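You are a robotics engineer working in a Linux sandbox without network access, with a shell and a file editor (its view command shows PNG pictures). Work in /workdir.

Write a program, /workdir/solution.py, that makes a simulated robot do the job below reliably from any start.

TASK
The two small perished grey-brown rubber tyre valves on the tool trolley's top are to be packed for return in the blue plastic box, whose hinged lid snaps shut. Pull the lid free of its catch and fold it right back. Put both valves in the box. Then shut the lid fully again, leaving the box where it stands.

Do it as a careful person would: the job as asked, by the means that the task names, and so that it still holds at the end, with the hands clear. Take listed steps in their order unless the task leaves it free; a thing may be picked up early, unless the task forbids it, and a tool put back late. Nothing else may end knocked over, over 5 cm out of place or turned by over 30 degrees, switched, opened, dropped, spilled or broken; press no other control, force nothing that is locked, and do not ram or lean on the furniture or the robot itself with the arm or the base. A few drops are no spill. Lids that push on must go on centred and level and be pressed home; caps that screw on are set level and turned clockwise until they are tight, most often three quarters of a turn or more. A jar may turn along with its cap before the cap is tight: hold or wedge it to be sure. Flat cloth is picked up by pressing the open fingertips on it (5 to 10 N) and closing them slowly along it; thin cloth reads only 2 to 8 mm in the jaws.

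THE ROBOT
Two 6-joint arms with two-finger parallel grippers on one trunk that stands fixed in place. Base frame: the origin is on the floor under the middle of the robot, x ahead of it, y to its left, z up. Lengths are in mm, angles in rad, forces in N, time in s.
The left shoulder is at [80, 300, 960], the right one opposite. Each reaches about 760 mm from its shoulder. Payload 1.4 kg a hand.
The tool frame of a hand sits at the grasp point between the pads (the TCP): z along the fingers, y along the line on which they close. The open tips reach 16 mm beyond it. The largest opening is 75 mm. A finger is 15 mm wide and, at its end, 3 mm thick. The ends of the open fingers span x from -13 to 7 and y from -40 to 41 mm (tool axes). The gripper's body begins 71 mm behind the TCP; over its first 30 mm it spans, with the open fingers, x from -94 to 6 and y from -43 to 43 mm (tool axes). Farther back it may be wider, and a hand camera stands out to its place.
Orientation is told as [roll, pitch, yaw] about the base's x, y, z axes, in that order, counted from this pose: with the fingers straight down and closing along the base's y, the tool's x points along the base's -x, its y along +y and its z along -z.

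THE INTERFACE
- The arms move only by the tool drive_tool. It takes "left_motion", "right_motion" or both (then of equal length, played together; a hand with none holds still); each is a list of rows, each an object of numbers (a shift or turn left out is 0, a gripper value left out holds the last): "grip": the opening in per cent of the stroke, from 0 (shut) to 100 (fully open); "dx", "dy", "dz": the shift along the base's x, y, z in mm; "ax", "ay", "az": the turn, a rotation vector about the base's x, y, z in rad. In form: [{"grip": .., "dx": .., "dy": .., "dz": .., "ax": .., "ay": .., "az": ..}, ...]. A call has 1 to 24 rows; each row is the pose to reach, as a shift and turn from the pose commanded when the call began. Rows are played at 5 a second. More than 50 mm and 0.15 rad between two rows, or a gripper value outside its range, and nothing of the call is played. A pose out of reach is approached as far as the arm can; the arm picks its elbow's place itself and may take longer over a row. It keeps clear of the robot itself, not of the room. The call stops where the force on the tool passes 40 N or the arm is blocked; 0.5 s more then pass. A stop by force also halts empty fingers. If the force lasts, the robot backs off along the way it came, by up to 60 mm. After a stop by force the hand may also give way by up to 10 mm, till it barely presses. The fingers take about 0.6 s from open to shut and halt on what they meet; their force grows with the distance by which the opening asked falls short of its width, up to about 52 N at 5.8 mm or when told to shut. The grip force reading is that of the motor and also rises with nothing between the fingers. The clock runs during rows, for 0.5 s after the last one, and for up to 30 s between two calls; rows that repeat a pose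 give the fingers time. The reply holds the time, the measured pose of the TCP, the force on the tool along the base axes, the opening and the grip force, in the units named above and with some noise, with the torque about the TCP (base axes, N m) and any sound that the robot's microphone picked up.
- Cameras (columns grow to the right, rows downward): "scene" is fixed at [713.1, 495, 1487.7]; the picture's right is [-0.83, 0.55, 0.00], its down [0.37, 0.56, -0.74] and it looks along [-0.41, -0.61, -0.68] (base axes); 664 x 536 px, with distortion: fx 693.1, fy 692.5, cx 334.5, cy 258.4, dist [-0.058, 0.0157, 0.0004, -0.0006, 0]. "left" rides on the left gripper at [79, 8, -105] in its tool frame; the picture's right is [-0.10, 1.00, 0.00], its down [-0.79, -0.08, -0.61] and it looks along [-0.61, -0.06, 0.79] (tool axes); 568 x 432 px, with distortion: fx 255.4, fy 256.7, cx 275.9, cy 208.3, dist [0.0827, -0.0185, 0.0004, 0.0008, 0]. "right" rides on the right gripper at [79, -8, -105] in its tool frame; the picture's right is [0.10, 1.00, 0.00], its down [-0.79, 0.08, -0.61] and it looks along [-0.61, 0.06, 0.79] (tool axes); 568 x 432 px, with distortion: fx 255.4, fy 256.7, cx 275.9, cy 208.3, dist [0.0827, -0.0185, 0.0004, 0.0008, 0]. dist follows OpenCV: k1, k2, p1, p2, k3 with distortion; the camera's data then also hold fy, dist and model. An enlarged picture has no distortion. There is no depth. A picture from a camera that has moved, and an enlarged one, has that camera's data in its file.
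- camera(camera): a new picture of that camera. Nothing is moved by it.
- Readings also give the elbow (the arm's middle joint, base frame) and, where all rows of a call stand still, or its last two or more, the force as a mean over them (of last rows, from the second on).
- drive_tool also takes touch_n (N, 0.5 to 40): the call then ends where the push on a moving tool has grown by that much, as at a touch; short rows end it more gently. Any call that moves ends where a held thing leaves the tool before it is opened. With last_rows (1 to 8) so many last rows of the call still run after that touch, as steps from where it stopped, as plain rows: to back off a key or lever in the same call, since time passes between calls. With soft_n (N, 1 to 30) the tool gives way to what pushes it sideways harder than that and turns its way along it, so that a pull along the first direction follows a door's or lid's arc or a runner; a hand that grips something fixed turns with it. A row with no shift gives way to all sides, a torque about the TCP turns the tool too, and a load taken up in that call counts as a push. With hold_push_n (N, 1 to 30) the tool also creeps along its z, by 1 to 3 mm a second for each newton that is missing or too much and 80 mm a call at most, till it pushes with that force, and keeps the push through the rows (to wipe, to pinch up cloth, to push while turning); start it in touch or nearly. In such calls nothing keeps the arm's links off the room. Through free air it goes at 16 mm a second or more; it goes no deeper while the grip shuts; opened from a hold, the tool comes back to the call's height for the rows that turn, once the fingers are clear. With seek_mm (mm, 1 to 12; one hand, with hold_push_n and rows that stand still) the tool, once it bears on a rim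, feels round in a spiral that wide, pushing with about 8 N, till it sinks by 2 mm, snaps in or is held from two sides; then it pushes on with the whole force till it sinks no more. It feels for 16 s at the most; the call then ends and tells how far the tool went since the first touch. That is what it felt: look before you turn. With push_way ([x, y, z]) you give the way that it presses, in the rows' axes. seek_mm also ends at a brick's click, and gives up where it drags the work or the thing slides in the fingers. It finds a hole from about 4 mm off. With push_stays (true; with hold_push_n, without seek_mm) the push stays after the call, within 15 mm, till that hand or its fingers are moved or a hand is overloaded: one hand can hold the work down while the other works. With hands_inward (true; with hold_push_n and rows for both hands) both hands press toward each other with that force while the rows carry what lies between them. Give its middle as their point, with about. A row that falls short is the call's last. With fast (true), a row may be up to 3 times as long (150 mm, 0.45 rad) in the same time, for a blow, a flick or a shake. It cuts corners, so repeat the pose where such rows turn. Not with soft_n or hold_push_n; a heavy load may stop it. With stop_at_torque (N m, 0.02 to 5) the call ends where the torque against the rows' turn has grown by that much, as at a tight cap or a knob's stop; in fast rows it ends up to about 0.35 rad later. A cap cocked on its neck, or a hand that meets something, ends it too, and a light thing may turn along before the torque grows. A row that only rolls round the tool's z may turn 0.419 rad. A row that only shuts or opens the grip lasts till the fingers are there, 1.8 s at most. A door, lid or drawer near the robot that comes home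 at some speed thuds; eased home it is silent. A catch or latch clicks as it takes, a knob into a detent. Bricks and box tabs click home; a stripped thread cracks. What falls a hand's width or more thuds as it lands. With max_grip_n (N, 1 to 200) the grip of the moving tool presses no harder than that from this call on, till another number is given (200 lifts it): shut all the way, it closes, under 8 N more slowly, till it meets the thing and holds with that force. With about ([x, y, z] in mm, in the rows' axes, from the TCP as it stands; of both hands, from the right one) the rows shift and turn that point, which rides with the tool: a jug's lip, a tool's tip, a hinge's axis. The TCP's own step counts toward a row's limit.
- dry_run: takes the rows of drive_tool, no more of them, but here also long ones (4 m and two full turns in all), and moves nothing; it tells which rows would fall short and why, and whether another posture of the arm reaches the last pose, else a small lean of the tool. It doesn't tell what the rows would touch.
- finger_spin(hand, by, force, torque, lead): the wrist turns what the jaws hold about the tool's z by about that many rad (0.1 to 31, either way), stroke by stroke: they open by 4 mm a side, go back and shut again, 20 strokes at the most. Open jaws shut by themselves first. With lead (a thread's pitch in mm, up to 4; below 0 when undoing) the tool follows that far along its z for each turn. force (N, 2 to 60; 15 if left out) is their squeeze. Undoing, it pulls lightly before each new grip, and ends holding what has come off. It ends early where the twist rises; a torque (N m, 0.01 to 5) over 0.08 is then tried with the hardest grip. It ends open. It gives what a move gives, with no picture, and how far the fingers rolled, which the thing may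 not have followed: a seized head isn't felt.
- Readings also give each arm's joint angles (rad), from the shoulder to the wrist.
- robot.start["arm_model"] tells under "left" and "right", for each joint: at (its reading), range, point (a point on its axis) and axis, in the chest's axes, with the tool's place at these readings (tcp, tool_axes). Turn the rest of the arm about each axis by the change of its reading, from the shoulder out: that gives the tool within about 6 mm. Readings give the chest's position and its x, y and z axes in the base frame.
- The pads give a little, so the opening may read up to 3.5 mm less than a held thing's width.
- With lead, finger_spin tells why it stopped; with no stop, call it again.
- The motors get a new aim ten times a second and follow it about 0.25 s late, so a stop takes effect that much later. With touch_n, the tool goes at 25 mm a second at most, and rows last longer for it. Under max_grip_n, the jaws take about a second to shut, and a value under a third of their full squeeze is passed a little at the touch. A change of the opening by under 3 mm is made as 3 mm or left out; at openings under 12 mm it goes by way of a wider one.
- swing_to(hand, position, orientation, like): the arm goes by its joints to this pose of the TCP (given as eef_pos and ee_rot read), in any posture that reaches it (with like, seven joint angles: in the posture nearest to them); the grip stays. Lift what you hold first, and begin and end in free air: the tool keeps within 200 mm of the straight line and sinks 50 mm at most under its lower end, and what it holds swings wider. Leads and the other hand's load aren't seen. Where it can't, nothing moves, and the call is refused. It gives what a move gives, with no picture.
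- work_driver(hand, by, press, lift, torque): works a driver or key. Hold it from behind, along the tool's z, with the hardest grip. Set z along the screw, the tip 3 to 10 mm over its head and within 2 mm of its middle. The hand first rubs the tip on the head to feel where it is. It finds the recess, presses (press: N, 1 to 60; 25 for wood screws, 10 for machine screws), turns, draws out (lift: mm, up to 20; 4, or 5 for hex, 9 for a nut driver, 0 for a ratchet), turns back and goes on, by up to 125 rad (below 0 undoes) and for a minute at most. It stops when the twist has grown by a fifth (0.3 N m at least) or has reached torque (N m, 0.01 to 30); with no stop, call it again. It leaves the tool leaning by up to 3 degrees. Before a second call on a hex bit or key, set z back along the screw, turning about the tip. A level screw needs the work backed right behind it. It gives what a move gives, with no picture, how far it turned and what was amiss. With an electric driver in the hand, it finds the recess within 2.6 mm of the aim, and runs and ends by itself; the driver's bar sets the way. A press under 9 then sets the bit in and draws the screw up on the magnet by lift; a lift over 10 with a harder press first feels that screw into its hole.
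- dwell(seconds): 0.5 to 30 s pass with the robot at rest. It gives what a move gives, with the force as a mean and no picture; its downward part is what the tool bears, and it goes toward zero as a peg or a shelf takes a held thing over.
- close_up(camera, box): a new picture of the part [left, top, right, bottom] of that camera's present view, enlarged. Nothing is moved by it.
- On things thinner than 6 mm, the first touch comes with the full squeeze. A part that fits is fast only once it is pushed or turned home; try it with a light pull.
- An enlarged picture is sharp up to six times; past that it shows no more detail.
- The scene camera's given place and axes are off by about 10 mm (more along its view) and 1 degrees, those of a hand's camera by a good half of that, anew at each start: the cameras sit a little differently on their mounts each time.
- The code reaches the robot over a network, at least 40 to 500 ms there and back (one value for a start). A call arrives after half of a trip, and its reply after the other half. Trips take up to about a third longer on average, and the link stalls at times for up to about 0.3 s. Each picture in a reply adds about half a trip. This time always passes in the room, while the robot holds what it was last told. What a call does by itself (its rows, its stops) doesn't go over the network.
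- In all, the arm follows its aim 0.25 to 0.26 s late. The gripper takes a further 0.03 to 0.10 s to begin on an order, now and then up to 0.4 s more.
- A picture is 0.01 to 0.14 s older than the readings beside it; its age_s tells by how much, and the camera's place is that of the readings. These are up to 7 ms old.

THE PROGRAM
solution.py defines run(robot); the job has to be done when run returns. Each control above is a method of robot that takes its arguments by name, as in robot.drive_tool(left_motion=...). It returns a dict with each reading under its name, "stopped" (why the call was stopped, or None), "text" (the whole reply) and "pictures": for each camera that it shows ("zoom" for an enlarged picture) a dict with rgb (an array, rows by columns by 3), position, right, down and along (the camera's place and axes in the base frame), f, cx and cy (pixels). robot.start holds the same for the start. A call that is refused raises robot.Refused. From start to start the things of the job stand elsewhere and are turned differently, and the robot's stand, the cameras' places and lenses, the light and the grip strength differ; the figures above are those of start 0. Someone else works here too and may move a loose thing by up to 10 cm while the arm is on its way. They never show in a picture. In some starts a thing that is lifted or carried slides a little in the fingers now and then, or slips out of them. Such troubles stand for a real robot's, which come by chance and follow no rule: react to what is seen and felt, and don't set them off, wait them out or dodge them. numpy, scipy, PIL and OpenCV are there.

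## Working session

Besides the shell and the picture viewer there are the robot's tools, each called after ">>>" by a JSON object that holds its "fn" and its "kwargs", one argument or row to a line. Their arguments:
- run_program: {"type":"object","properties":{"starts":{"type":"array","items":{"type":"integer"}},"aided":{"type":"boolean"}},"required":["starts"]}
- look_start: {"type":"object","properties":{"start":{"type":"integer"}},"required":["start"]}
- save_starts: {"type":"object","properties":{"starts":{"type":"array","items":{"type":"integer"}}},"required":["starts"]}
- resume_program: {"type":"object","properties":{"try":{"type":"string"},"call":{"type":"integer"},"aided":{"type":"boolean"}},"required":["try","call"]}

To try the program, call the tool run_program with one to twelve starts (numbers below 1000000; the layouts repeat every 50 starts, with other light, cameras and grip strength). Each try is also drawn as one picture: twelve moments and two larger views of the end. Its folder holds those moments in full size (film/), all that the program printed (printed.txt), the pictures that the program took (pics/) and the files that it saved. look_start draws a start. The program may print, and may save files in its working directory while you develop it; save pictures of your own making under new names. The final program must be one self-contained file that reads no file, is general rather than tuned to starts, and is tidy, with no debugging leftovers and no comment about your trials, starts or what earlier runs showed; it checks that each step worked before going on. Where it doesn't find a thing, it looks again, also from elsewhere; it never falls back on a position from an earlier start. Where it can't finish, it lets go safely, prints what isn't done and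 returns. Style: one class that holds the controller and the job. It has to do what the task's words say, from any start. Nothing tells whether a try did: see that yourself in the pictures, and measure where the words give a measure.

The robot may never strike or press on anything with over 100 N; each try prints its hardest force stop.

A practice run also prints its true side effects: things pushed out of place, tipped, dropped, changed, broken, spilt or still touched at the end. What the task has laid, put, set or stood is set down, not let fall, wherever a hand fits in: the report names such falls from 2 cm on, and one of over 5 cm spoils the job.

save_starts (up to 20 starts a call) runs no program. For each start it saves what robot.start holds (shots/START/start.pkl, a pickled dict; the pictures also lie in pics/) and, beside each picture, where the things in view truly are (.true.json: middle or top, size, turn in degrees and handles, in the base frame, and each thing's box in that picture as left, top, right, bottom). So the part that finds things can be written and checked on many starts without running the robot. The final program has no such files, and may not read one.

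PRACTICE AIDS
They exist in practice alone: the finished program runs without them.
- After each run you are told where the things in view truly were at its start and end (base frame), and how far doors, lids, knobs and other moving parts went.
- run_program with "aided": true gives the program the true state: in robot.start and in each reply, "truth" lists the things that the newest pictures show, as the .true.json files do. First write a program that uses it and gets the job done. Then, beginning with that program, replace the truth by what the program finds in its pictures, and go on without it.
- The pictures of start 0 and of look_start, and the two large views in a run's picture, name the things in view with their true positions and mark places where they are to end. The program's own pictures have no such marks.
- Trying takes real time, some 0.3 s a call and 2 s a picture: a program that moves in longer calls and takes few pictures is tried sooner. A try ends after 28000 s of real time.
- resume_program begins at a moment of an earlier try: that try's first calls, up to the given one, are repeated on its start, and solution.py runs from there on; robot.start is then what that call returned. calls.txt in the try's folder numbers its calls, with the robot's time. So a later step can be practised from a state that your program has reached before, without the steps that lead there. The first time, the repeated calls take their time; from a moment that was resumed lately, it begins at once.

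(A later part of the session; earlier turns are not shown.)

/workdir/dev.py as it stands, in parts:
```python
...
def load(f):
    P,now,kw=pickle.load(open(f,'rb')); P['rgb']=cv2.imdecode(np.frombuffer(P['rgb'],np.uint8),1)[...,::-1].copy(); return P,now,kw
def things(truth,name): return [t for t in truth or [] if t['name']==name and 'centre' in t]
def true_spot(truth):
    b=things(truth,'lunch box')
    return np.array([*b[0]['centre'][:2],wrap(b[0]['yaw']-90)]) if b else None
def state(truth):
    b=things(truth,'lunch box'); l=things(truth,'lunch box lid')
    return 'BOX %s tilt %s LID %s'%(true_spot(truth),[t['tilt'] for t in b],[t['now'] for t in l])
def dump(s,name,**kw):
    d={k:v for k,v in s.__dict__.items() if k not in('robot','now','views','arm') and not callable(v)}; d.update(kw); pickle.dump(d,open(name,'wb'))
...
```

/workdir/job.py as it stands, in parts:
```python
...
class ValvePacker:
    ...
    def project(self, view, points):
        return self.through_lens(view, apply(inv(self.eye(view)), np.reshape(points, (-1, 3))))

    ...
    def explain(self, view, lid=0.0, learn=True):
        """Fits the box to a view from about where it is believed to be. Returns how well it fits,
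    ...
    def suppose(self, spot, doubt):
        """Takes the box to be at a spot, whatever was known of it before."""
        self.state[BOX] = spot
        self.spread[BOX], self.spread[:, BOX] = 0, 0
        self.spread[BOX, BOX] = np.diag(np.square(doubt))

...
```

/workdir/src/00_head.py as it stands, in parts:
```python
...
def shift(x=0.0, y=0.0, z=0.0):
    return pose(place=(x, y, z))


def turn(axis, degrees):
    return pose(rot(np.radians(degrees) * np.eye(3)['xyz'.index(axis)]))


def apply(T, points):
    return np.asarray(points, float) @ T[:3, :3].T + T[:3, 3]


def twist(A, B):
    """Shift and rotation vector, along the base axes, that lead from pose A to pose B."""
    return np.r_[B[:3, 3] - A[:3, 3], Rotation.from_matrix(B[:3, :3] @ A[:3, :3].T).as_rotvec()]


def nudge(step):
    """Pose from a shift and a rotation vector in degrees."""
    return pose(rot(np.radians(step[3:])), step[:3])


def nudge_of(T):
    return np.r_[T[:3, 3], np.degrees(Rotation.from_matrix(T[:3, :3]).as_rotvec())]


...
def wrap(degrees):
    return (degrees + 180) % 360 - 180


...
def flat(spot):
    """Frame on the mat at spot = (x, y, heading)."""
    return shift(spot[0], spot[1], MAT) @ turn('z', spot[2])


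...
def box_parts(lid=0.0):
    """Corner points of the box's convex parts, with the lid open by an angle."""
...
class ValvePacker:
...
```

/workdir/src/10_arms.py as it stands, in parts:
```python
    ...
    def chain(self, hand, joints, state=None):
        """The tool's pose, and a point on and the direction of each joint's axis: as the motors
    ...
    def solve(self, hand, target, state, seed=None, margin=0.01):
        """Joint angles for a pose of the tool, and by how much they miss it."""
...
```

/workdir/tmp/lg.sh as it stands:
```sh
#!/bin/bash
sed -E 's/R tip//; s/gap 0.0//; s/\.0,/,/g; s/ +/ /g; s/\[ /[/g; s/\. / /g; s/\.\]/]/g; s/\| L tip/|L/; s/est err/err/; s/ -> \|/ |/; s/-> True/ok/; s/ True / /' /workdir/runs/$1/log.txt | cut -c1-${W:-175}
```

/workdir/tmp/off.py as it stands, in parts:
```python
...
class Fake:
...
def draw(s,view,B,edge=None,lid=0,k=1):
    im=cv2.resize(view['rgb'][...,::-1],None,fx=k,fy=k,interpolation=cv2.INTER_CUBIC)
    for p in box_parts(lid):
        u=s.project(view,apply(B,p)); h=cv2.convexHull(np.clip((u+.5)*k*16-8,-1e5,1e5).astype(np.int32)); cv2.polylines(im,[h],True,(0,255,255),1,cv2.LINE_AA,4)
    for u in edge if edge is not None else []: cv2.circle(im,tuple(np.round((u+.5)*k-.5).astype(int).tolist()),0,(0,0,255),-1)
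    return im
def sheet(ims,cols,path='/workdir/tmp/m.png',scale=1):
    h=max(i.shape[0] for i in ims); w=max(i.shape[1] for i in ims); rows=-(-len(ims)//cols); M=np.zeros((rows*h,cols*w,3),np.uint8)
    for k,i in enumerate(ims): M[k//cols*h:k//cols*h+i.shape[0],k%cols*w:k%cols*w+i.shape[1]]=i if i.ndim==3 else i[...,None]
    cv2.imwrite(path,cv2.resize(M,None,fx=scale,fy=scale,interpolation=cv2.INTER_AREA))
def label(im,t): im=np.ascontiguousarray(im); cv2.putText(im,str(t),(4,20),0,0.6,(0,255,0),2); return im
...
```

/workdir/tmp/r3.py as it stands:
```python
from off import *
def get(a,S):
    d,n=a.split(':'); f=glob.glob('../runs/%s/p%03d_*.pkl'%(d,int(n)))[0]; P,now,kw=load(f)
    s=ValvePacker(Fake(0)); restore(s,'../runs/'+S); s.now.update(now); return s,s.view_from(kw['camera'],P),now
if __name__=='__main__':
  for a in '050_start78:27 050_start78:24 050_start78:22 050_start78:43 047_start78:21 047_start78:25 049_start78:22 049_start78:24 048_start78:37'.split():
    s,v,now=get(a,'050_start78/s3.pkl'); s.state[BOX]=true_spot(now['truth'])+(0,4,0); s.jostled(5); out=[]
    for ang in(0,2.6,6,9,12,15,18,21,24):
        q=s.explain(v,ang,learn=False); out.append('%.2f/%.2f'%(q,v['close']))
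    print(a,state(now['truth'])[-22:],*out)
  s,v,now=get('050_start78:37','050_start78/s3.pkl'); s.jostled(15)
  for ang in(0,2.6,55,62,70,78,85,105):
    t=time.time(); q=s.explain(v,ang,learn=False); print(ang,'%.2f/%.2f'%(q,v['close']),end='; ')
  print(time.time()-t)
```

```bash
cd /workdir/tmp; ./lg.sh 053_start125 | grep -v " lean "; ./lg.sh 053_start57 | grep -v " lean "
```

```text
[29 t41] survey[] | err [1.1 3.4 0.9] sd [6.3 6.4 1.4] | BOX [461 170 -110] tilt [0] LID [-0.0]
== the whole job 29
[35 t52] stand_peg[] | err [1.4 3.2 0.6] sd [7 6.9 1.2] | BOX [461 170 -110] tilt [0] LID [-0.0]
[37 t53] face_seam[] -> False | err [2.3 4.7 0.1] sd [6.9 6.5 0.8] | BOX [461 170 -110] tilt [0] LID [-0.0]
[50 t70] spring_catch['.', 30] | err [-0.1 3.1 -1.9] sd [9.1 8.8 2.2] | BOX [466 179 -108] tilt [0] LID [2.6]
[52 t71] face_seam[] ok | err [1.4 5.9 -0.9] sd [6.9 6.5 1.1] | BOX [466 179 -108] tilt [0] LID [2.6]
[56 t77] slip_under[] ok | err [1.4 4.9 -0.9] sd [6.9 6.5 1.1] | BOX [466 180 -108] tilt [0] LID [4.1]
[59 t86] raise_lid[] | err [1.4 5.9 -0.9] sd [13.9 13.7 4.1] | BOX [466 179 -108] tilt [0] LID [105.0]
[62 t93] locate[(105, 0, 2.6, 60, 66, 72, 78, 85.0)] | err [2.2 6 -0 ] sd [9.4 9.1 0.6] | BOX [466 179 -108] tilt [0] LID [105.0]
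== opening the lid and packing the valves 62
[65] search_valves [[471, -156, 108], [475, -107, 144]] V [[473, -100, 779, -133, 0], [473, -149, 779, -172, 0]]
[74] pick_valve [[477, -104, 779], [8, -18, -60]] gap 14.3 V [[471, -98, 811, -131, 0], [473, -149, 779, -172, 0]]
[74] berth_for [[-25, -55, 19], [36, -9, -54]] gap 14.3 V [[471, -98, 811, -131, 0], [473, -149, 779, -172, 0]]
[75] carry gap 14.3 V [[419, 223, 829, -89, 26], [473, -149, 779, -172, 0]]
[80] release gap 27.3 V [[418, 218, 782, -91, 45], [473, -149, 779, -172, 0]]
[83 t131] locate[] | err [2 6.1 -0 ] sd [9.3 9.1 0.6] | BOX [466 179 -108] tilt [0] LID [105.0]
[89] packed_valves [[429, 226, 176]] gap 27.3 V [[418, 218, 782, -91, 45], [473, -149, 779, -172, 0]]
[92] search_valves [[471, -156, 108]] V [[418, 218, 782, -91, 45], [473, -149, 779, -172, 0]]
[100] pick_valve [[473, -154, 779], [-2, -27, 90]] gap 13.6 V [[418, 218, 782, -91, 45], [471, -147, 803, -166, 2]]
[100] berth_for [[-25, 20, 21], [42, 0, 54]] gap 13.6 V [[418, 218, 782, -91, 45], [471, -147, 803, -166, 2]]
[101] carry gap 12.9 V [[418, 218, 782, -91, 45], [494, 198, 835, -177, 62]]
[106] release gap 26.9 V [[419, 218, 782, -91, 45], [493, 214, 783, -140, 0]]
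[109 t177] locate[] | err [0.8 5.6 -0.1] sd [9.3 9.1 0.5] | BOX [467 179 -108] tilt [0] LID [105.0]
[115] packed_valves [[429, 225, 176], [502, 215, 140]] gap 26.9 V [[419, 218, 782, -91, 45], [493, 214, 783, -140, 0]]
== packing both valves 115
[119 t202] lower_lid[] | err [0.8 5.4 -0.1] sd [12.2 12.1 2.7] | BOX [467 179 -108] tilt [0] LID [2.6]
[122 t209] locate[(105, 0, 2.6, 60, 66, 72, 78, 85.0)] | err [0.6 4.7 0.3] sd [9.9 9.7 0.6] | BOX [467 179 -108] tilt [0] LID [2.6]
 !! call 125 ['heard: click']
[126 t215] press_lid[] ok | err [0.6 4.7 0.3] sd [10.7 10.5 1.5] | BOX [467 179 -108] tilt [0] LID [-0.0]
[131 t221] face_seam[] -> False | err [1.2 5 0.2] sd [9.4 9.1 0.6] | BOX [467 179 -108] tilt [0] LID [-0.0]
== shutting the lid 131
[134 t227] locate[] | err [1.2 5.1 0.3] sd [9.4 9.1 0.5] | BOX [467 179 -108] tilt [0] LID [-0.0]
[134 t227] home[] -> [461 169.2 250.1] | err [1.2 5.1 0.3] sd [9.4 9.1 0.5] | BOX [467 179 -108] tilt [0] LID [-0.0]
[140 t237] slide[(180, 0), '.'] | err [1.7 3.9 -0 ] sd [7.4 7.3 0.5] | BOX [461 166 -111] tilt [0] LID [-0.0]
== leaving the box where it stood 140
end 141 BOX [461 166 -111] tilt [0] LID [-0.0]
[29 t55] survey[] | err [7.3 0.3 1.3] sd [6.4 6.4 1.1] | BOX [475 206 -12] tilt [0] LID [-0.0]
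== the whole job 29
[29 t55] work_spot[] -> [510 160 -108] | err [7.3 0.3 1.3] sd [6.4 6.4 1.1] | BOX [475 206 -12] tilt [0] LID [-0.0]
[36 t72] slide[(90, 0), '.'] | err [5.2 0.1 1.8] sd [5.9 6 0.7] | BOX [506 164 -59] tilt [0] LID [-0.0]
[43 t89] slide[(180, 0), '.'] | err [22.2 -1.1 0.9] sd [5.6 5.5 0.6] | BOX [495 162 -93] tilt [0] LID [-0.0]
[49 t101] slide[(180, 0), '.'] | err [16.6 -2.2 1 ] sd [5.1 5 0.6] | BOX [490 166 -99] tilt [0] LID [-0.0]
[57 t116] stand_peg[] | err [14.4 -1.8 1.5] sd [5.9 5.9 1.1] | BOX [490 166 -99] tilt [0] LID [-0.0]
[59 t118] face_seam[] -> False | err [14.8 1.2 0.7] sd [5.9 5.4 0.8] | BOX [490 166 -99] tilt [0] LID [-0.0]
[72 t141] spring_catch['.', 30] | err [13.3 -2.3 -0.3] sd [8.4 8.1 2.1] | BOX [493 180 -98] tilt [0] LID [2.6]
[74 t142] face_seam[] ok | err [7 0.9 0.6] sd [6.1 5.5 0.9] | BOX [493 180 -98] tilt [0] LID [2.6]
[77 t149] slip_under[] ok | err [7 0.9 0.6] sd [6.1 5.5 0.9] | BOX [493 180 -98] tilt [0] LID [4.1]
[80 t159] raise_lid[] | err [7 2.9 0.6] sd [13.4 13.2 4.1] | BOX [493 178 -98] tilt [0] LID [105.0]
[83 t167] locate[(105, 0, 2.6, 60, 66, 72, 78, 85.0)] | err [-2.7 -3 0.5] sd [8.4 8.3 0.5] | BOX [493 178 -98] tilt [0] LID [105.0]
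== opening the lid and packing the valves 83
[86] search_valves [[522, -159, 108], [527, -109, 144]] V [[523, -100, 779, -133, 0], [523, -149, 779, -172, 0]]
[96] pick_valve [[530, -108, 779], [0, 0, 108]] gap 14.2 V [[521, -103, 805, -140, 13], [523, -149, 779, -172, 0]]
[96] berth_for [[-25, -20, 19], [39, 18, 54]] gap 14.2 V [[521, -103, 805, -140, 13], [523, -149, 779, -172, 0]]
[97] carry gap 14.2 V [[467, 202, 840, -177, 52], [523, -149, 779, -172, 0]]
[102] release gap 27.3 V [[463, 212, 782, -152, 45], [523, -149, 779, -172, 0]]
[105 t218] locate[] | err [-2.4 -3.7 0.6] sd [8.4 8.3 0.5] | BOX [493 179 -98] tilt [0] LID [105.0]
[105] packed_valves [[466, 200, 116]] gap 27.3 V [[463, 212, 782, -152, 45], [523, -149, 779, -172, 0]]
[108] search_valves [[523, -159, 108]] V [[463, 212, 782, -152, 45], [523, -149, 779, -172, 0]]
[115] pick_valve [[526, -160, 779], [8, -27, -84]] gap 13.9 V [[463, 212, 782, -152, 45], [516, -152, 801, -164, 1]]
[115] berth_for [[0, 55, 19], [45, 0, 36]] gap 13.9 V [[463, 212, 782, -152, 45], [516, -152, 801, -164, 1]]
[117] carry gap 13.6 V [[464, 212, 782, -152, 45], [532, 155, 806, -20, 27]]
[122] release gap 26.7 V [[464, 212, 782, -152, 45], [539, 169, 782, -18, 45]]
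[125 t265] locate[] | err [-2.3 -3.7 0.7] sd [8.4 8.2 0.4] | BOX [493 179 -98] tilt [0] LID [105.0]
[131] packed_valves [[543, 175, -104], [465, 203, 116]] gap 26.7 V [[464, 212, 782, -152, 45], [539, 169, 782, -18, 45]]
== packing both valves 131
[135 t294] lower_lid[] | err [-1.8 -2 0.9] sd [11.6 11.5 2.7] | BOX [493 177 -98] tilt [0] LID [2.6]
[138 t302] locate[(105, 0, 2.6, 60, 66, 72, 78, 85.0)] | err [-13.2 -7.5 0.8] sd [9.1 8.9 0.5] | BOX [493 177 -98] tilt [0] LID [2.6]
 !! call 142 ['heard: click']
[143 t312] press_lid[] ok | err [-13.2 -7.5 0.8] sd [9.9 9.8 1.4] | BOX [493 177 -98] tilt [0] LID [-0.0]
[148 t320] face_seam[] -> False | err [-7.2 -4.2 1 ] sd [8.5 8.3 0.5] | BOX [493 177 -98] tilt [0] LID [-0.0]
== shutting the lid 148
[151 t327] locate[] | err [-7.5 -4.3 1 ] sd [8.5 8.3 0.4] | BOX [493 177 -98] tilt [0] LID [-0.0]
[151 t327] home[] -> [489.6 205.4 349.3] | err [-7.5 -4.3 1 ] sd [8.5 8.3 0.4] | BOX [493 177 -98] tilt [0] LID [-0.0]
[158 t344] slide[(180, 0), '.'] | err [-15.7 -12.7 0.8] sd [7.1 7.1 0.4] | BOX [526 177 -41] tilt [0] LID [-0.0]
[165 t362] slide[(90, 0), '.'] | err [-14.2 -5.5 1.3] sd [6.2 6.2 0.4] | BOX [505 196 -10] tilt [0] LID [-0.0]
== leaving the box where it stood 165
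end 166 BOX [505 196 -10] tilt [0] LID [-0.0]
```

View /workdir/runs/053_start57/film.png

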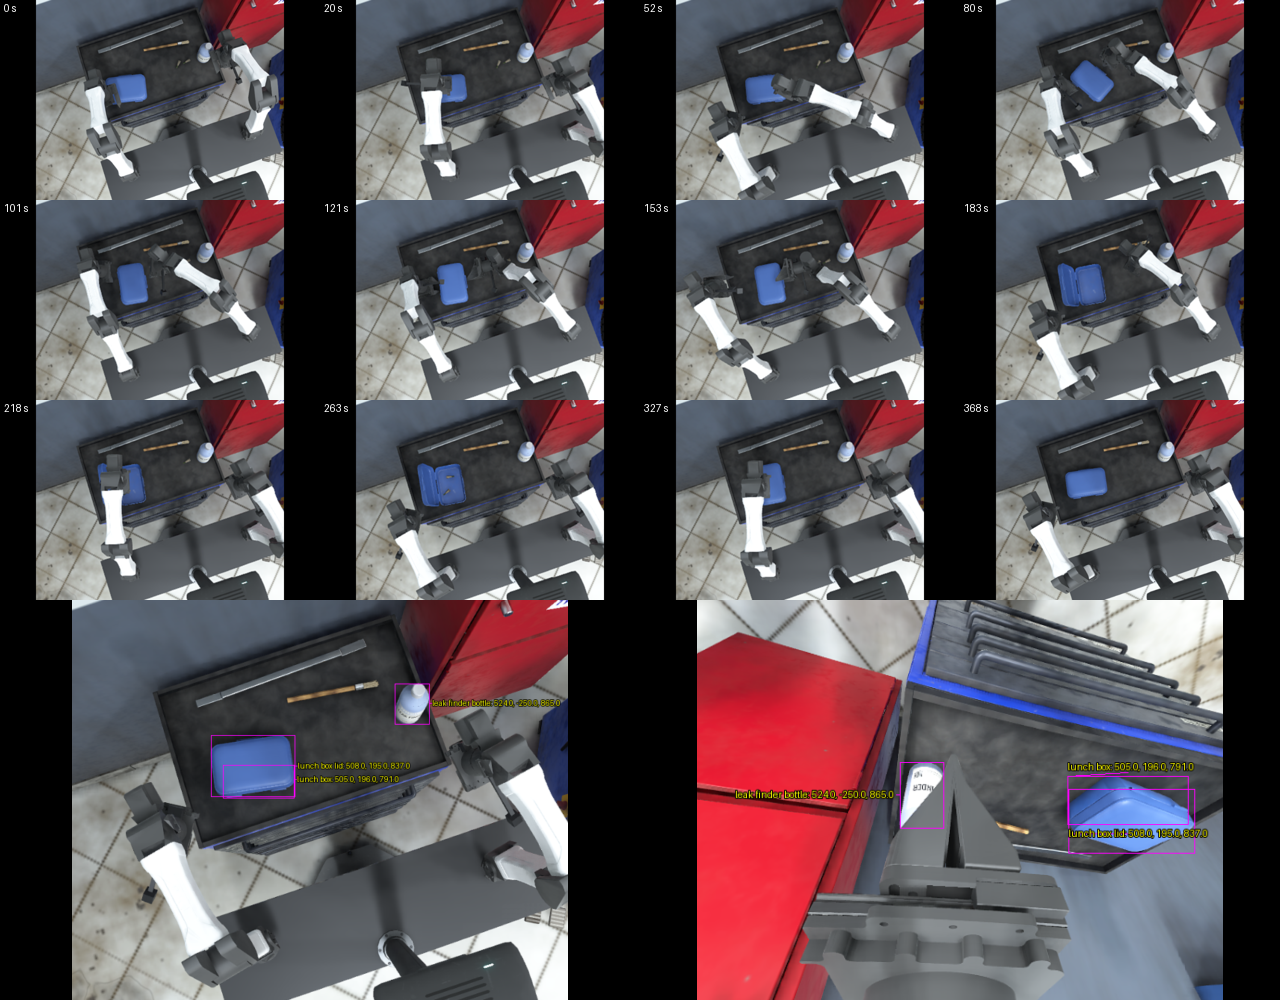

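```bash
cd /workdir/tmp; cat > k1.py <<'E'
from r3 import *
ims=[]
for n,lid in((42,0),(43,0),(83,105),(138,2.6),(151,0),(157,0),(158,0),(12,0)):
    s,v,now=get('053_start57:%d'%n,'053_start57/s_the.pkl'); ts=true_spot(now['truth']); s.suppose(ts,(20,20,8))
    q=s.explain(v,lid); e=s.state[BOX]-ts; e[2]=wrap(e[2])
    print(n,v['hand'],'q %.2f close %.2f chi %.1f'%(q,v['close'],v['chi']),'err',e,'eye',s.eye(v)[:3,3],'q',np.degrees(v['joints']).round())
    im=draw(s,v,v['box'],v['edge'],lid); im[v['hidden']]//=2; ims.append(label(im,n))
sheet(ims,4,scale=.75)
E
python k1.py
```

```text
42 left q 0.93 close 0.81 chi 2.8 err [27.6  2.9  2. ] eye [459.1 314.9 960.3] q [  0.  49.  54.  64.  70. -21.]
43 right q 0.99 close 0.95 chi 0.6 err [5.3 0.2 1.5] eye [388.8  39.5 977.5] q [34. 53. 53. 49. 77. 53.]
83 left q 0.96 close 0.89 chi 2.7 err [ 1.7 -1.2  0.9] eye [ 322.1  239.5 1119.3] q [16. 14. 71. 75. 91. -2.]
138 left q 0.98 close 0.90 chi 0.6 err [ 3.  -1.2  1.2] eye [ 321.2  240.3 1120.2] q [16. 14. 70. 75. 91. -2.]
151 left q 0.97 close 0.90 chi 0.6 err [ 3.  -0.6  1.4] eye [ 316.2  235.9 1120. ] q [18. 13. 72. 75. 91. -2.]
157 left q 0.98 close 0.89 chi 0.6 err [ 2.5 -1.4  1.8] eye [388.2 132.6 977.7] q [  9.   7. 118.  26.  88.  80.]
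158 right q 0.87 close 0.65 chi 1.2 err [10.4 -1.7  0.7] eye [580.4  -6.8 873. ] q [ 35.  63.  52.   5.  71. -40.]
12 left q 0.98 close 0.88 chi 0.2 err [5.9 0.7 1.3] eye [ 478.9  317.2 1121.7] q [ 16.  18.  72.  76.  91. -93.]
```

View /workdir/tmp/m.png

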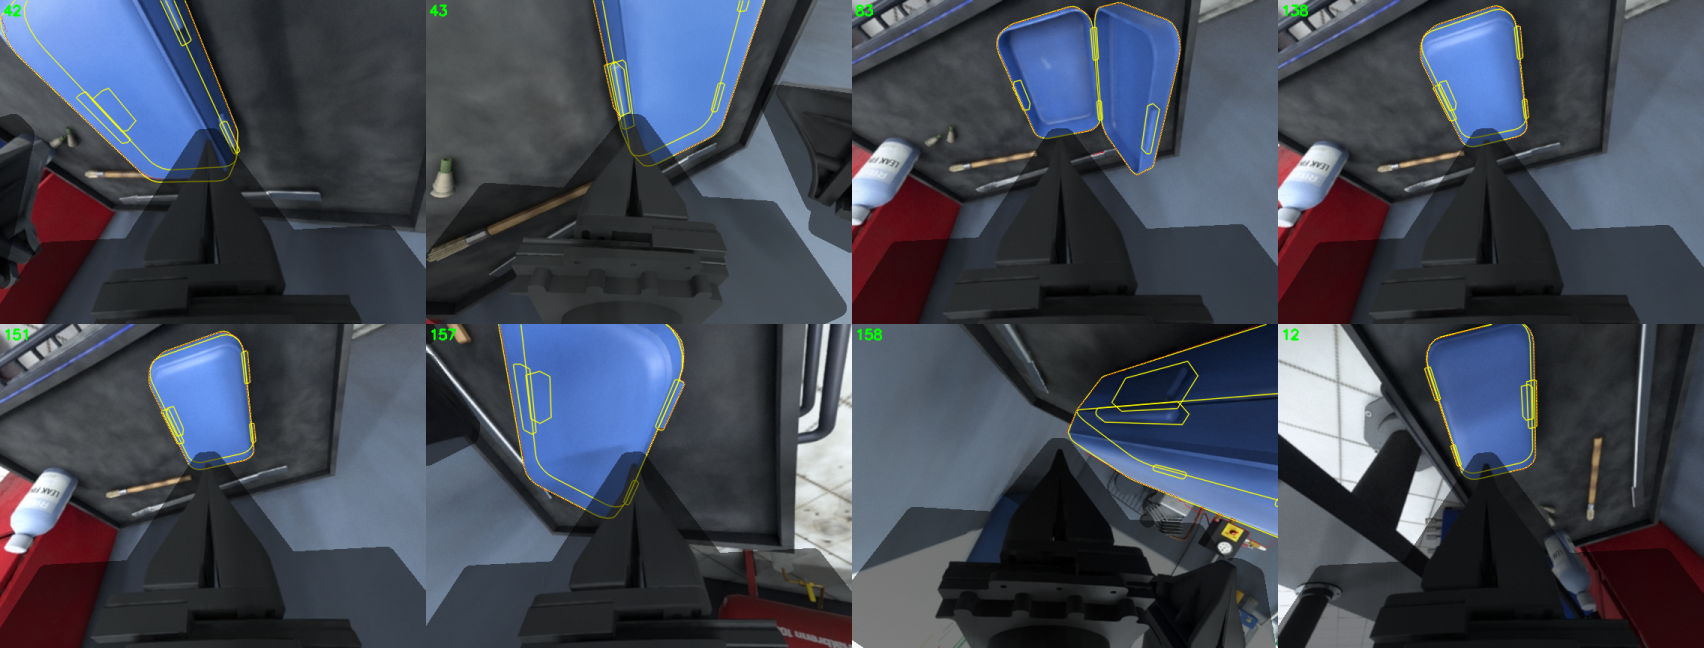

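```bash
cd /workdir/tmp; cat > k2.py <<'E'
from r3 import *
ims=[]
for n,lid in((42,0),(31,0),(48,0)):
    s,v,now=get('053_start57:%d'%n,'053_start57/s_the.pkl'); ts=true_spot(now['truth']); s.suppose(ts+(5,0,1),(20,20,8)); B=s.box(); E=s.eye(v)
    q=s.explain(v,lid,learn=False); rel=inv(B)@v['box']
    print(n,v['hand'],'q %.2f close %.2f chi %.1f'%(q,v['close'],v['chi']),'box moved in own frame',nudge_of(rel),'ts',ts)
    im=draw(s,v,v['box'],v['edge'],lid,2)
    for p in box_parts(0)[:2]:
        u=s.project(v,apply(B,p)); cv2.polylines(im,[cv2.convexHull(((u+.5)*2).astype(np.int32))],True,(0,255,0),1)
    ims.append(label(im[:560,:800],n))
sheet(ims,3,scale=.7)
d=pickle.load(open('../runs/053_start57/s_leaving.pkl','rb')); e=pickle.load(open('../runs/053_start57/s_the.pkl','rb'))
for nm,x in(('survey',e['state']),('outset',d['outset'][0]),('end',d['state'])): print(nm,x[:15],x[BOX])
E
python k2.py
```

```text
42 left q 0.93 close 0.81 chi 2.1 box moved in own frame [-4.8 28.7 -2.   0.3 -0.   0.7] ts [495. 162. -93.]
31 left q 0.97 close 0.88 chi 1.4 box moved in own frame [17.9  7.3 -4.6  0.2 -0.   0.7] ts [475. 206. -12.]
48 left q 0.97 close 0.90 chi 1.7 box moved in own frame [-6.5 21.7 -2.3  0.4  0.   0.8] ts [490. 166. -99.]
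survey [-0.1  0.   0.2  7.5 -0.5  2.7 -0.5 -2.3 -3.9 -2.9 -2.1 10.7 -0.1 -0.2 -0.2] [482.3 206.3 349.3]
outset [ -0.1   0.1   0.2   7.4  -0.6   2.6 -16.6  -5.6   0.1  -2.9  -2.   10.7  -0.1  -0.1  -0.2] [482.4 205.8 349.3]
end [  0.2   0.2  -0.5   8.5  -0.8   2.8 -43.3 -13.2  -1.   -3.   -3.1  11.1  -0.2  -0.2   0.3] [490.8 190.5 351.3]
```

View /workdir/tmp/m.png

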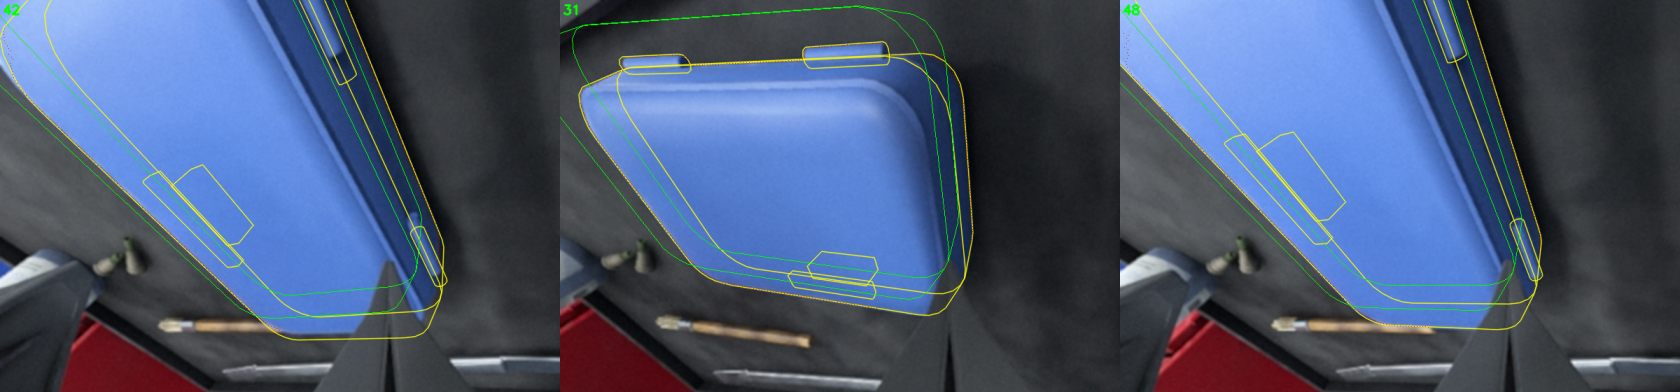

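```bash
cd /workdir/tmp; cat > k3.py <<'E'
from r3 import *
from scipy.optimize import least_squares
def collect(d,S):
    out=[]
    for f in sorted(glob.glob('../runs/%s/p*.pkl'%d)):
        n=int(os.path.basename(f)[1:4]); s,v,now=get('%s:%d'%(d,n),d+'/'+S); ts=true_spot(now['truth']); l=things(now['truth'],'lunch box lid')
        if ts is None or not l or n<8 or things(now['truth'],'lunch box')[0]['tilt']: continue
        s.suppose(ts,(20,20,8)); s.spread[:30,:30]*=4; 
        for h in ARM.values(): s.spread[h,h][6:9,6:9]+=np.eye(3)*100
        q=s.explain(v,l[0]['now'],learn=False)
        if q<.9 or v['close']<.7: continue
        cam=flat(ts)@inv(inv(s.eye(v))@v['box']); out.append(dict(n=n,hand=v['hand'],joints=v['joints'],mount=v['mount'],cam=cam,q=q))
    return s.state.copy(),out
if __name__=='__main__':
  D={}
  for d,S in(('053_start57','s_the.pkl'),('053_start125','s_the.pkl'),('052_start78','s0.pkl'),('051_start57','s0.pkl'),('052_start75','s0.pkl')):
    D[d]=collect(d,S); print(d,len(D[d][1]))
  pickle.dump(D,open('k3.pkl','wb'))
E
python k3.py; cat > k4.py <<'E'
from off import *
from scipy.optimize import least_squares
D=pickle.load(open('k3.pkl','rb')); s=ValvePacker(Fake(0))
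for d,(st,V) in D.items():
  for h in(LEFT,RIGHT):
    W=[v for v in V if v['hand']==h]
    def res(x,prior):
        y=st.copy(); y[ARM[h]]=x; r=[twist(s.eye(v,y),v['cam'])*[1,1,1,57*2,57*2,57*2]/2 for v in W]
        x0=np.zeros(15); x0[9:12]=st[ARM[h]][9:12]
        return np.r_[np.ravel(r),(x-x0)/prior]
    for nm,prior in(('now',ARM_DOUBT),('wide',np.r_[[4]*6,[15]*3,ARM_DOUBT[9:]])):
        f=least_squares(res,st[ARM[h]],args=(prior,),loss='soft_l1'); r=f.fun[:-15].reshape(-1,6)
        print(d,h,nm,len(W),'rms mm',np.sqrt((r[:,:3]**2).mean(0))*2,'deg',np.sqrt((r[:,3:]**2).mean(0)),f.x[:9])
    if d=='053_start57' and h==LEFT:
        for v,e in zip(W,r):
            T=s.chain(h,v['joints'])[0]; tool=v['cam']@inv(nudge(f.x[9:])@v['mount'])
            print('   ',v['n'],np.degrees(v['joints']).round(),'true-read',twist(T,tool)*[1,1,1,57,57,57],'resid',e[:3]*2)
E
python k4.py
```

```text
053_start57 45
053_start125 33
052_start78 20
051_start57 43
052_start75 16
053_start57 left now 27 rms mm [8.9 3.2 2.1] deg [0.3 0.3 0.5] [  0.6   0.2   1.1   7.2  -0.5   2.1 -11.1  -1.9  -0.4]
053_start57 left wide 27 rms mm [8.7 3.2 2.3] deg [0.3 0.3 0.4] [  1.2  -0.4   6.1   2.8  -0.5   2.8 -18.9  -1.4  -1.5]
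    9 [17.  6. 81. 78. 90. -0.] true-read [ -2.4  10.6 -10.7   1.4   7.9   2.2] resid [ 4.8 -0.2 -2. ]
    12 [ 16.  18.  72.  76.  91. -93.] true-read [ -5.4   8.3 -14.8   1.5   7.9   1.7] resid [ 2.5 -1.2  1.3]
    14 [ 16.  19.  70.  76.  91. -44.] true-read [ -7.3   8.5 -10.7   1.3   8.    1.6] resid [ 1.8  0.1 -0.5]
    16 [14. 20. 68. 77. 91. 21.] true-read [-7.3  7.1 -8.7  1.   8.3  1.4] resid [ 1.3  0.4 -0.2]
    18 [13. 18. 71. 76. 90. 80.] true-read [ -5.7   7.5 -13.5   0.6   7.9   1.5] resid [ 0.8  1.  -0.4]
    20 [50. 23. 59. 70. 92.  1.] true-read [  9.5  33.2 -19.5   5.1   6.3   1.3] resid [12.   9.8 -4.3]
    31 [-10.  49.  54.  73.  72. -25.] true-read [-19.3 -10.5   0.5  -2.1   8.7   1.2] resid [-8.8 -0.8  1.4]
    35 [  7.  51.  53.  43.  79. -60.] true-read [-20.4  -7.3 -27.9  -0.8   9.    0.3] resid [-5.5 -6.2 -5.5]
    38 [-2. 26. 93. 43. 74. 29.] true-read [-3.8  0.  -8.5 -1.7  9.1  0.5] resid [14.5  4.9  0.2]
    42 [  0.  49.  54.  64.  70. -21.] true-read [-31.1  -5.2  -5.8  -0.6   9.3   1. ] resid [-16.4  -1.9   0.4]
    45 [-2. 50. 53. 68. 70. -7.] true-read [-21.5  -7.9  -2.8  -0.9   9.3   0.9] resid [-8.5 -2.7  0.8]
    48 [ -1.  51.  51.  66.  70. -22.] true-read [-23.5  -6.   -5.4  -0.7   9.5   0.9] resid [-9.2 -1.7  0.6]
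    51 [-9. 47. 75. 55. 73. 70.] true-read [-11.4  -7.3  -1.5  -1.4   8.3   1.3] resid [ 2.1 -0.4  1.8]
    83 [16. 14. 71. 75. 91. -2.] true-read [ -0.2  10.5 -12.8   1.    8.6   2.1] resid [ 7.3  1.7 -1. ]
    98 [-12. -11. 100.  74.  91. -46.] true-read [-4.2 -8.6 -7.1 -2.6  7.5  1.9] resid [ 0.5 -4.3  5.5]
    105 [17. 21. 60. 80. 90. -2.] true-read [ -7.2   9.2 -10.2   1.1   8.3   1.5] resid [-0.9  1.9 -0.7]
    118 [-13.  -9. 100.  73.  91. -46.] true-read [-4.2 -8.3 -7.  -2.7  7.5  1.9] resid [ 1.  -3.3  5.6]
    125 [17. 21. 61. 81. 91. -2.] true-read [ -6.2   9.8 -10.    1.2   8.3   1.4] resid [ 0.3  2.5 -0.5]
    128 [ 18.  39.  51.  79.  91. -60.] true-read [-20.4   6.4  -8.5   1.9   7.3   1.8] resid [-12.1  -2.5   0.7]
    131 [15. 32. 63. 73. 91. 56.] true-read [-14.3   5.6  -8.4   1.2   8.4   0.8] resid [-4.2 -0.7  1.3]
    138 [16. 14. 70. 75. 91. -2.] true-read [ -0.6  10.5 -12.3   1.3   8.5   1.5] resid [ 6.9  2.1 -0.3]
    145 [24. 29. 61. 64. 91. -2.] true-read [-12.3  13.4 -17.    2.1   8.2   0.7] resid [-2.6  3.4 -1.3]
    151 [18. 13. 72. 75. 91. -2.] true-read [ -0.5  11.  -12.7   1.4   8.5   1.4] resid [ 7.3  2.2 -0.6]
    153 [ -3.  48.  58.  70.  72. -13.] true-read [-18.4  -6.8   0.2  -0.8   9.    0.8] resid [-4.7 -1.4  1. ]
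    157 [  9.   7. 118.  26.  88.  80.] true-read [  1.4   9.  -22.1  -0.8   8.4   1. ] resid [20.7  2.8 -2.1]
    160 [ -0.  43.  64.  40.  73. -45.] true-read [-21.1  -2.9 -19.4  -1.5   9.    0.7] resid [-6.3  2.   1.4]
    164 [-11.  63.  35.  79.  71. -26.] true-read [-25.5 -15.5  -1.2  -2.7   8.6   0.5] resid [-17.4  -3.6  -2.1]
053_start57 right now 18 rms mm [2.1 2.5 2.9] deg [0.3 0.5 0.4] [-0.6  0.4 -0.4 -0.2 -0.1  1.8 -3.5 -0.8 -1.1]
053_start57 right wide 18 rms mm [2.3 2.3 2.5] deg [0.3 0.5 0.4] [-1.   1.5 -1.9  0.3 -0.3  1.5 -3.9 -2.4  1.3]
053_start125 left now 21 rms mm [1.5 1.6 2.4] deg [0.3 0.2 0.3] [ 0.1  0.2 -0.2  1.2 -0.8 -0.6  0.5 -1.6  0.1]
053_start125 left wide 21 rms mm [1.5 1.6 2.1] deg [0.3 0.2 0.3] [-0.   0.6 -1.8  2.4 -0.8 -0.8  2.6 -1.5  0.1]
053_start125 right now 12 rms mm [2.2 1.1 2.1] deg [0.3 0.3 0.4] [-0.3  1.1 -0.4 -0.6  0.1 -1.  -3.2 -3.  -2.1]
053_start125 right wide 12 rms mm [2.2 1.1 1.4] deg [0.2 0.3 0.4] [-0.8  2.2 -1.6 -0.4 -0.2 -1.3 -4.5 -5.1 -0.7]
052_start78 left now 9 rms mm [1.7 2.1 1. ] deg [0.2 0.3 0.6] [ 0.1 -0.3 -0.   4.7 -1.2  0.   0.   1.7 -0.6]
052_start78 left wide 9 rms mm [1.6 2.  1.2] deg [0.2 0.2 0.5] [ 0.2 -0.6  0.4  4.6 -1.2  0.  -0.1  1.3 -0.9]
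052_start78 right now 11 rms mm [3.2 3.2 3.2] deg [0.2 0.3 0.5] [ 0.4  0.5  0.3  0.1  2.2 -0.1 -0.4 -2.5 -1.9]
052_start78 right wide 11 rms mm [2.9 3.2 3.2] deg [0.3 0.3 0.5] [ 0.9  1.1  0.2 -0.4  2.6  0.3  1.5 -4.6 -1.4]
051_start57 left now 24 rms mm [8.4 3.1 1.7] deg [0.3 0.3 0.5] [ 0.3  0.1  0.2  8.3 -0.5  2.  -9.8 -1.9 -0.8]
051_start57 left wide 24 rms mm [8.7 3.3 1.6] deg [0.3 0.3 0.5] [  0.7  -0.3   4.5   4.4  -0.5   2.4 -16.9  -1.9  -0.7]
051_start57 right now 19 rms mm [2.8 2.9 1.3] deg [0.3 0.2 0.5] [ 0.   0.6 -0.  -0.5 -0.1  1.6 -0.5 -0.7 -0.4]
051_start57 right wide 19 rms mm [2.7 2.7 1.3] deg [0.3 0.2 0.5] [ 0.3  1.9 -1.3 -0.5  0.   1.8  3.4 -3.9  1.9]
052_start75 left now 8 rms mm [0.9 1.2 1. ] deg [0.2 0.1 0.3] [ 0.2 -0.  -0.1  1.3 -0.7 -0.5  0.6 -1.7 -0.5]
052_start75 left wide 8 rms mm [0.8 1.1 1. ] deg [0.3 0.1 0.3] [ 0.2  0.3 -1.1  1.9 -0.8 -0.6  2.  -1.7 -0.6]
052_start75 right now 8 rms mm [1.7 4.6 3.2] deg [0.3 0.2 0.5] [ 0.2  0.4  0.  -0.3 -0.1 -0.1  0.3 -1.5 -2.9]
052_start75 right wide 8 rms mm [1.6 4.7 3.2] deg [0.3 0.2 0.5] [ 0.3  1.7 -1.2 -0.3  0.  -0.   2.6 -4.5 -1.3]
```

```bash
cd /workdir/tmp; cat > k5.py <<'E'
from r3 import *
def collect(d,S):
    out=[]
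    for f in sorted(glob.glob('../runs/%s/p*.pkl'%d)):
        n=int(os.path.basename(f)[1:4]); s,v,now=get('%s:%d'%(d,n),d+'/'+S); ts=true_spot(now['truth']); l=things(now['truth'],'lunch box lid')
        if ts is None or not l or n<8 or things(now['truth'],'lunch box')[0]['tilt']: continue
        s.suppose(ts,(20,20,8)); q=s.explain(v,l[0]['now'],learn=False)
        if q<.9 or v['close']<.7: continue
        before=inv(s.eye(v))@v['box']
        step,cov,miss=s.fit(v,v['edge'],lambda x:nudge(x)@before,np.diag([20,20,20,5,5,5.])**2,l[0]['now'])
        seen=nudge(step)@before
        out.append(dict(n=n,hand=v['hand'],joints=v['joints'],mount=v['mount'],seen=seen,cov=cov,ts=ts,close=(abs(miss)<.7).mean()))
    return s.state.copy(),out
if __name__=='__main__':
  D={}
  for d,S in(('053_start57','s_the.pkl'),('053_start125','s_the.pkl'),('052_start78','s0.pkl')):
    D[d]=collect(d,S)
  pickle.dump(D,open('k5.pkl','wb')); s=ValvePacker(Fake(0)); st,V=D['053_start57']
  for v in V:
    if v['hand']==LEFT:
        cam=flat(v['ts'])@inv(v['seen']); tool=cam@inv(nudge(np.r_[st[9:12],0,0,0])@v['mount']); T=s.chain(LEFT,v['joints'])[0]; B=inv(turn('z',np.degrees(v['joints'][0])))
        print(v['n'],np.degrees(v['joints']).round(),'true-read (arm plane)',twist(B@T,B@tool)*[1,1,1,57,57,57],'sd',np.sqrt(np.diag(v['cov']))[[0,1,2,3,4]],'%.2f'%v['close'])
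E
python k5.py
```

```text
9 [17.  6. 81. 78. 90. -0.] true-read (arm plane) [  1.3   9.3 -10.8   3.8   7.    2. ] sd [5.8 7.9 2.  1.2 0.8] 0.88
12 [ 16.  18.  72.  76.  91. -93.] true-read (arm plane) [ -1.3   8.5 -14.9   3.6   7.8   1.6] sd [4.4 3.7 1.4 0.7 0.6] 0.89
14 [ 16.  19.  70.  76.  91. -44.] true-read (arm plane) [ -4.    9.1 -10.8   3.3   7.6   1.5] sd [3.5 6.5 1.7 1.2 0.5] 0.98
16 [14. 20. 68. 77. 91. 21.] true-read (arm plane) [-3.9  8.7 -8.7  2.9  7.8  1.2] sd [3.4 3.  0.8 0.5 0.5] 1.00
18 [13. 18. 71. 76. 90. 80.] true-read (arm plane) [ -2.9   8.7 -13.9   2.6   7.5   1.4] sd [5.2 4.3 1.3 0.8 0.8] 0.93
20 [50. 23. 59. 70. 92.  1.] true-read (arm plane) [ 28.3  12.1 -20.2   8.5  -0.4   1.1] sd [16.  16.5 10.4  2.1  2.5] 1.00
31 [-10.  49.  54.  73.  72. -25.] true-read (arm plane) [-17.  -14.5  -0.2  -3.7   7.8   1.1] sd [1.2 1.2 0.6 0.3 0.2] 0.88
35 [  7.  51.  53.  43.  79. -60.] true-read (arm plane) [-20.9  -4.9 -27.4   0.9   9.3  -0.1] sd [5.3 6.6 4.5 2.1 1.5] 0.92
38 [-2. 26. 93. 43. 74. 29.] true-read (arm plane) [ -3.4   1.  -11.2  -2.7   8.3   0.3] sd [6.4 2.7 2.5 0.5 1.3] 0.96
42 [  0.  49.  54.  64.  70. -21.] true-read (arm plane) [-31.   -5.9  -6.2  -0.5   9.    0.9] sd [7.9 7.5 2.6 1.1 1.8] 0.80
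45 [-2. 50. 53. 68. 70. -7.] true-read (arm plane) [-20.4  -8.5  -5.1  -2.    9.    0.7] sd [6.1 2.8 2.9 0.5 1.2] 0.96
48 [ -1.  51.  51.  66.  70. -22.] true-read (arm plane) [-22.5  -6.4  -7.8  -1.6   9.3   0.7] sd [6.6 4.4 3.5 0.7 1.4] 0.89
51 [-9. 47. 75. 55. 73. 70.] true-read (arm plane) [-9.8 -9.2 -1.7 -2.   7.9  1.2] sd [1.7 0.9 0.5 0.4 0.5] 0.87
83 [16. 14. 71. 75. 91. -2.] true-read (arm plane) [  2.7   9.6 -13.4   3.3   7.7   1.9] sd [1.2 1.  0.4 0.2 0.2] 0.89
98 [-12. -11. 100.  74.  91. -46.] true-read (arm plane) [ 0.8 -7.4 -8.4 -4.7  7.   1.6] sd [14.8 13.9  9.2  1.9  2. ] 0.98
105 [17. 21. 60. 80. 90. -2.] true-read (arm plane) [ -4.1  10.3 -10.8   3.4   7.3   1.4] sd [1.3 1.4 0.6 0.2 0.2] 0.91
118 [-13.  -9. 100.  73.  91. -46.] true-read (arm plane) [ 1.5 -7.1 -8.  -5.   7.1  1.6] sd [14.4 12.1  9.3  1.7  2. ] 1.00
125 [17. 21. 61. 81. 91. -2.] true-read (arm plane) [ -3.1  10.7 -10.6   3.4   7.3   1.3] sd [1.3 1.1 0.4 0.2 0.2] 0.89
128 [ 18.  39.  51.  79.  91. -60.] true-read (arm plane) [-18.4  12.5  -9.1   3.7   6.2   1.6] sd [1.9 0.9 0.4 0.2 0.3] 0.78
131 [15. 32. 63. 73. 91. 56.] true-read (arm plane) [-11.6   8.8  -8.8   3.5   7.7   0.7] sd [1.5 2.5 0.4 0.5 0.3] 0.89
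138 [16. 14. 70. 75. 91. -2.] true-read (arm plane) [  4.8   6.6 -11.3   4.4   8.    1.3] sd [4.3 4.1 1.4 0.7 0.6] 0.96
145 [24. 29. 61. 64. 91. -2.] true-read (arm plane) [ -3.6  14.4 -17.    5.7   6.9   0.5] sd [3.2 3.8 2.1 0.8 0.5] 1.00
151 [18. 13. 72. 75. 91. -2.] true-read (arm plane) [  5.2   7.2 -11.8   4.5   7.9   1.2] sd [5.1 4.  1.4 0.6 0.6] 0.95
153 [ -3.  48.  58.  70.  72. -13.] true-read (arm plane) [-18.   -6.6  -3.2  -2.6   8.7   0.7] sd [8.5 4.2 2.4 0.6 1.7] 0.85
157 [  9.   7. 118.  26.  88.  80.] true-read (arm plane) [  3.6   8.3 -22.3   0.9   8.4   0.9] sd [1.7 0.9 0.8 0.2 0.4] 0.90
160 [ -0.  43.  64.  40.  73. -45.] true-read (arm plane) [-15.5  -7.1 -18.9  -0.2  10.9   0. ] sd [3.5 6.  3.7 1.7 0.9] 0.96
164 [-11.  63.  35.  79.  71. -26.] true-read (arm plane) [-22.1 -20.8  -2.1  -4.3   7.5   0.5] sd [0.8 1.  0.7 0.2 0.2] 0.90
```

```bash
cd /workdir/tmp; cat > k6.py <<'E'
from off import *
from scipy.optimize import least_squares
D=pickle.load(open('k5.pkl','rb')); s=ValvePacker(Fake(0))
def eye(v,x,ex,kind):
    h=v['hand']; y=np.zeros(33); y[ARM[h]]=x; q=v['joints'].copy(); at=s.arm[h]['at']
    if kind=='gain': q=q+ex[:6]*(q-at)
    if kind=='cross': q[1:4]+=ex[:9].reshape(3,3)@(q-at)[1:4]
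    T,p,a=s.chain(h,q,y)
    if kind=='links': T=shift(*sum(e*(b-c) for e,b,c in zip(ex,(p[2],p[3],T[:3,3]),(p[1],p[2],p[3]))))@T
    if kind=='affine': T=shift(*ex[:9].reshape(3,3)@(T[:3,3]-s.arm[h]['tool'][:3,3]))@T
    if kind=='xscale': T=shift(ex[0]*(T[0,3]-400))@T
    if kind=='tcp': T=T@shift(*ex[:3]*200)
    return T@nudge(x[9:])@v['mount']
for d,(st,V) in D.items():
  for h in(LEFT,RIGHT):
    W=[v for v in V if v['hand']==h]
    for kind in('none','gain','links','affine','xscale','tcp','cross'):
        def res(z):
            x,ex=z[:15],z[15:]; r=[]
            for v in W:
                e=nudge_of(inv(eye(v,x,ex,kind))@flat(v['ts'])@inv(v['seen'])); r.append(np.linalg.solve(np.linalg.cholesky(v['cov']+np.diag([1.5,1.5,1.5,.25,.25,.4])**2),e))
            x0=np.zeros(15); x0[9:12]=st[ARM[h]][9:12]
            return np.r_[np.ravel(r),(x-x0)/np.r_[[3]*6,[8]*3,ARM_DOUBT[9:]],ex/.1]
        f=least_squares(res,np.r_[st[ARM[h]],np.zeros(9)],loss='soft_l1',max_nfev=25); r=f.fun[:-24]
        if h==LEFT and d[-2:]=='57' or kind=='none': print(d,h,kind,len(W),'chi %.2f'%np.sqrt((r**2).mean()),f.x[:9],(f.x[15:]*100).round())
E
time python k6.py
```

```text
053_start57 left none 27 chi 2.05 [  1.3   1.8   3.1   3.5  -0.6   2.8 -16.3   1.2   3.8] [0. 0. 0. 0. 0. 0. 0. 0. 0.]
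053_start57 left gain 27 chi 1.51 [  1.    3.2  -0.8   5.2  -0.2   2.  -10.7  -1.7   4.5] [-4. -5. -6. -4.  1.  0.  0.  0.  0.]
053_start57 left links 27 chi 1.19 [ 0.7  3.1 -1.9  7.2 -0.4  2.1  6.  -2.7 15.5] [-9. -3. -1.  0.  0.  0.  0.  0.  0.]
053_start57 left affine 27 chi 1.03 [ 0.6  0.8 -7.  14.5 -0.6  1.9 -6.1 -2.2 -1.3] [-5. -1. 12. -2. -1. -1.  0.  1. -0.]
053_start57 left xscale 27 chi 1.27 [ 0.2  0.  -0.6  8.9 -0.6  1.5 -3.5 -1.6  6.4] [-11.   0.   0.   0.   0.   0.   0.   0.   0.]
053_start57 left tcp 27 chi 1.89 [  0.8   2.5   2.2   3.9  -0.9   2.1 -17.1   5.3  18.4] [ 1. -2. 10.  0.  0.  0.  0.  0.  0.]
053_start57 left cross 27 chi 1.38 [  0.4   0.5   5.3   2.6  -0.4   1.8 -10.8  -2.9  -1.7] [ -2.  11.   0.   4. -16.  -1.  -2.   5.  -1.]
053_start57 right none 17 chi 0.81 [-0.7  1.4 -0.8 -0.6 -0.4  1.7 -3.3 -2.2  0.6] [0. 0. 0. 0. 0. 0. 0. 0. 0.]
053_start125 left none 21 chi 0.61 [-0.3  0.3 -1.1  1.9 -1.2 -1.   1.8 -1.  -0.2] [0. 0. 0. 0. 0. 0. 0. 0. 0.]
053_start125 right none 12 chi 0.52 [-0.7  2.2 -1.5 -0.5 -0.  -1.3 -3.3 -5.4 -0.8] [0. 0. 0. 0. 0. 0. 0. 0. 0.]
052_start78 left none 9 chi 0.72 [ 0.2 -0.7  1.3  3.7 -0.9  0.2 -1.8  0.6 -0.5] [0. 0. 0. 0. 0. 0. 0. 0. 0.]
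052_start78 right none 11 chi 0.74 [ 0.7 -0.   0.9  0.1  2.7  0.1 -1.7 -1.4 -2.4] [0. 0. 0. 0. 0. 0. 0. 0. 0.]
real	0m53.405s
user	0m49.221s
sys	0m0.116s
```

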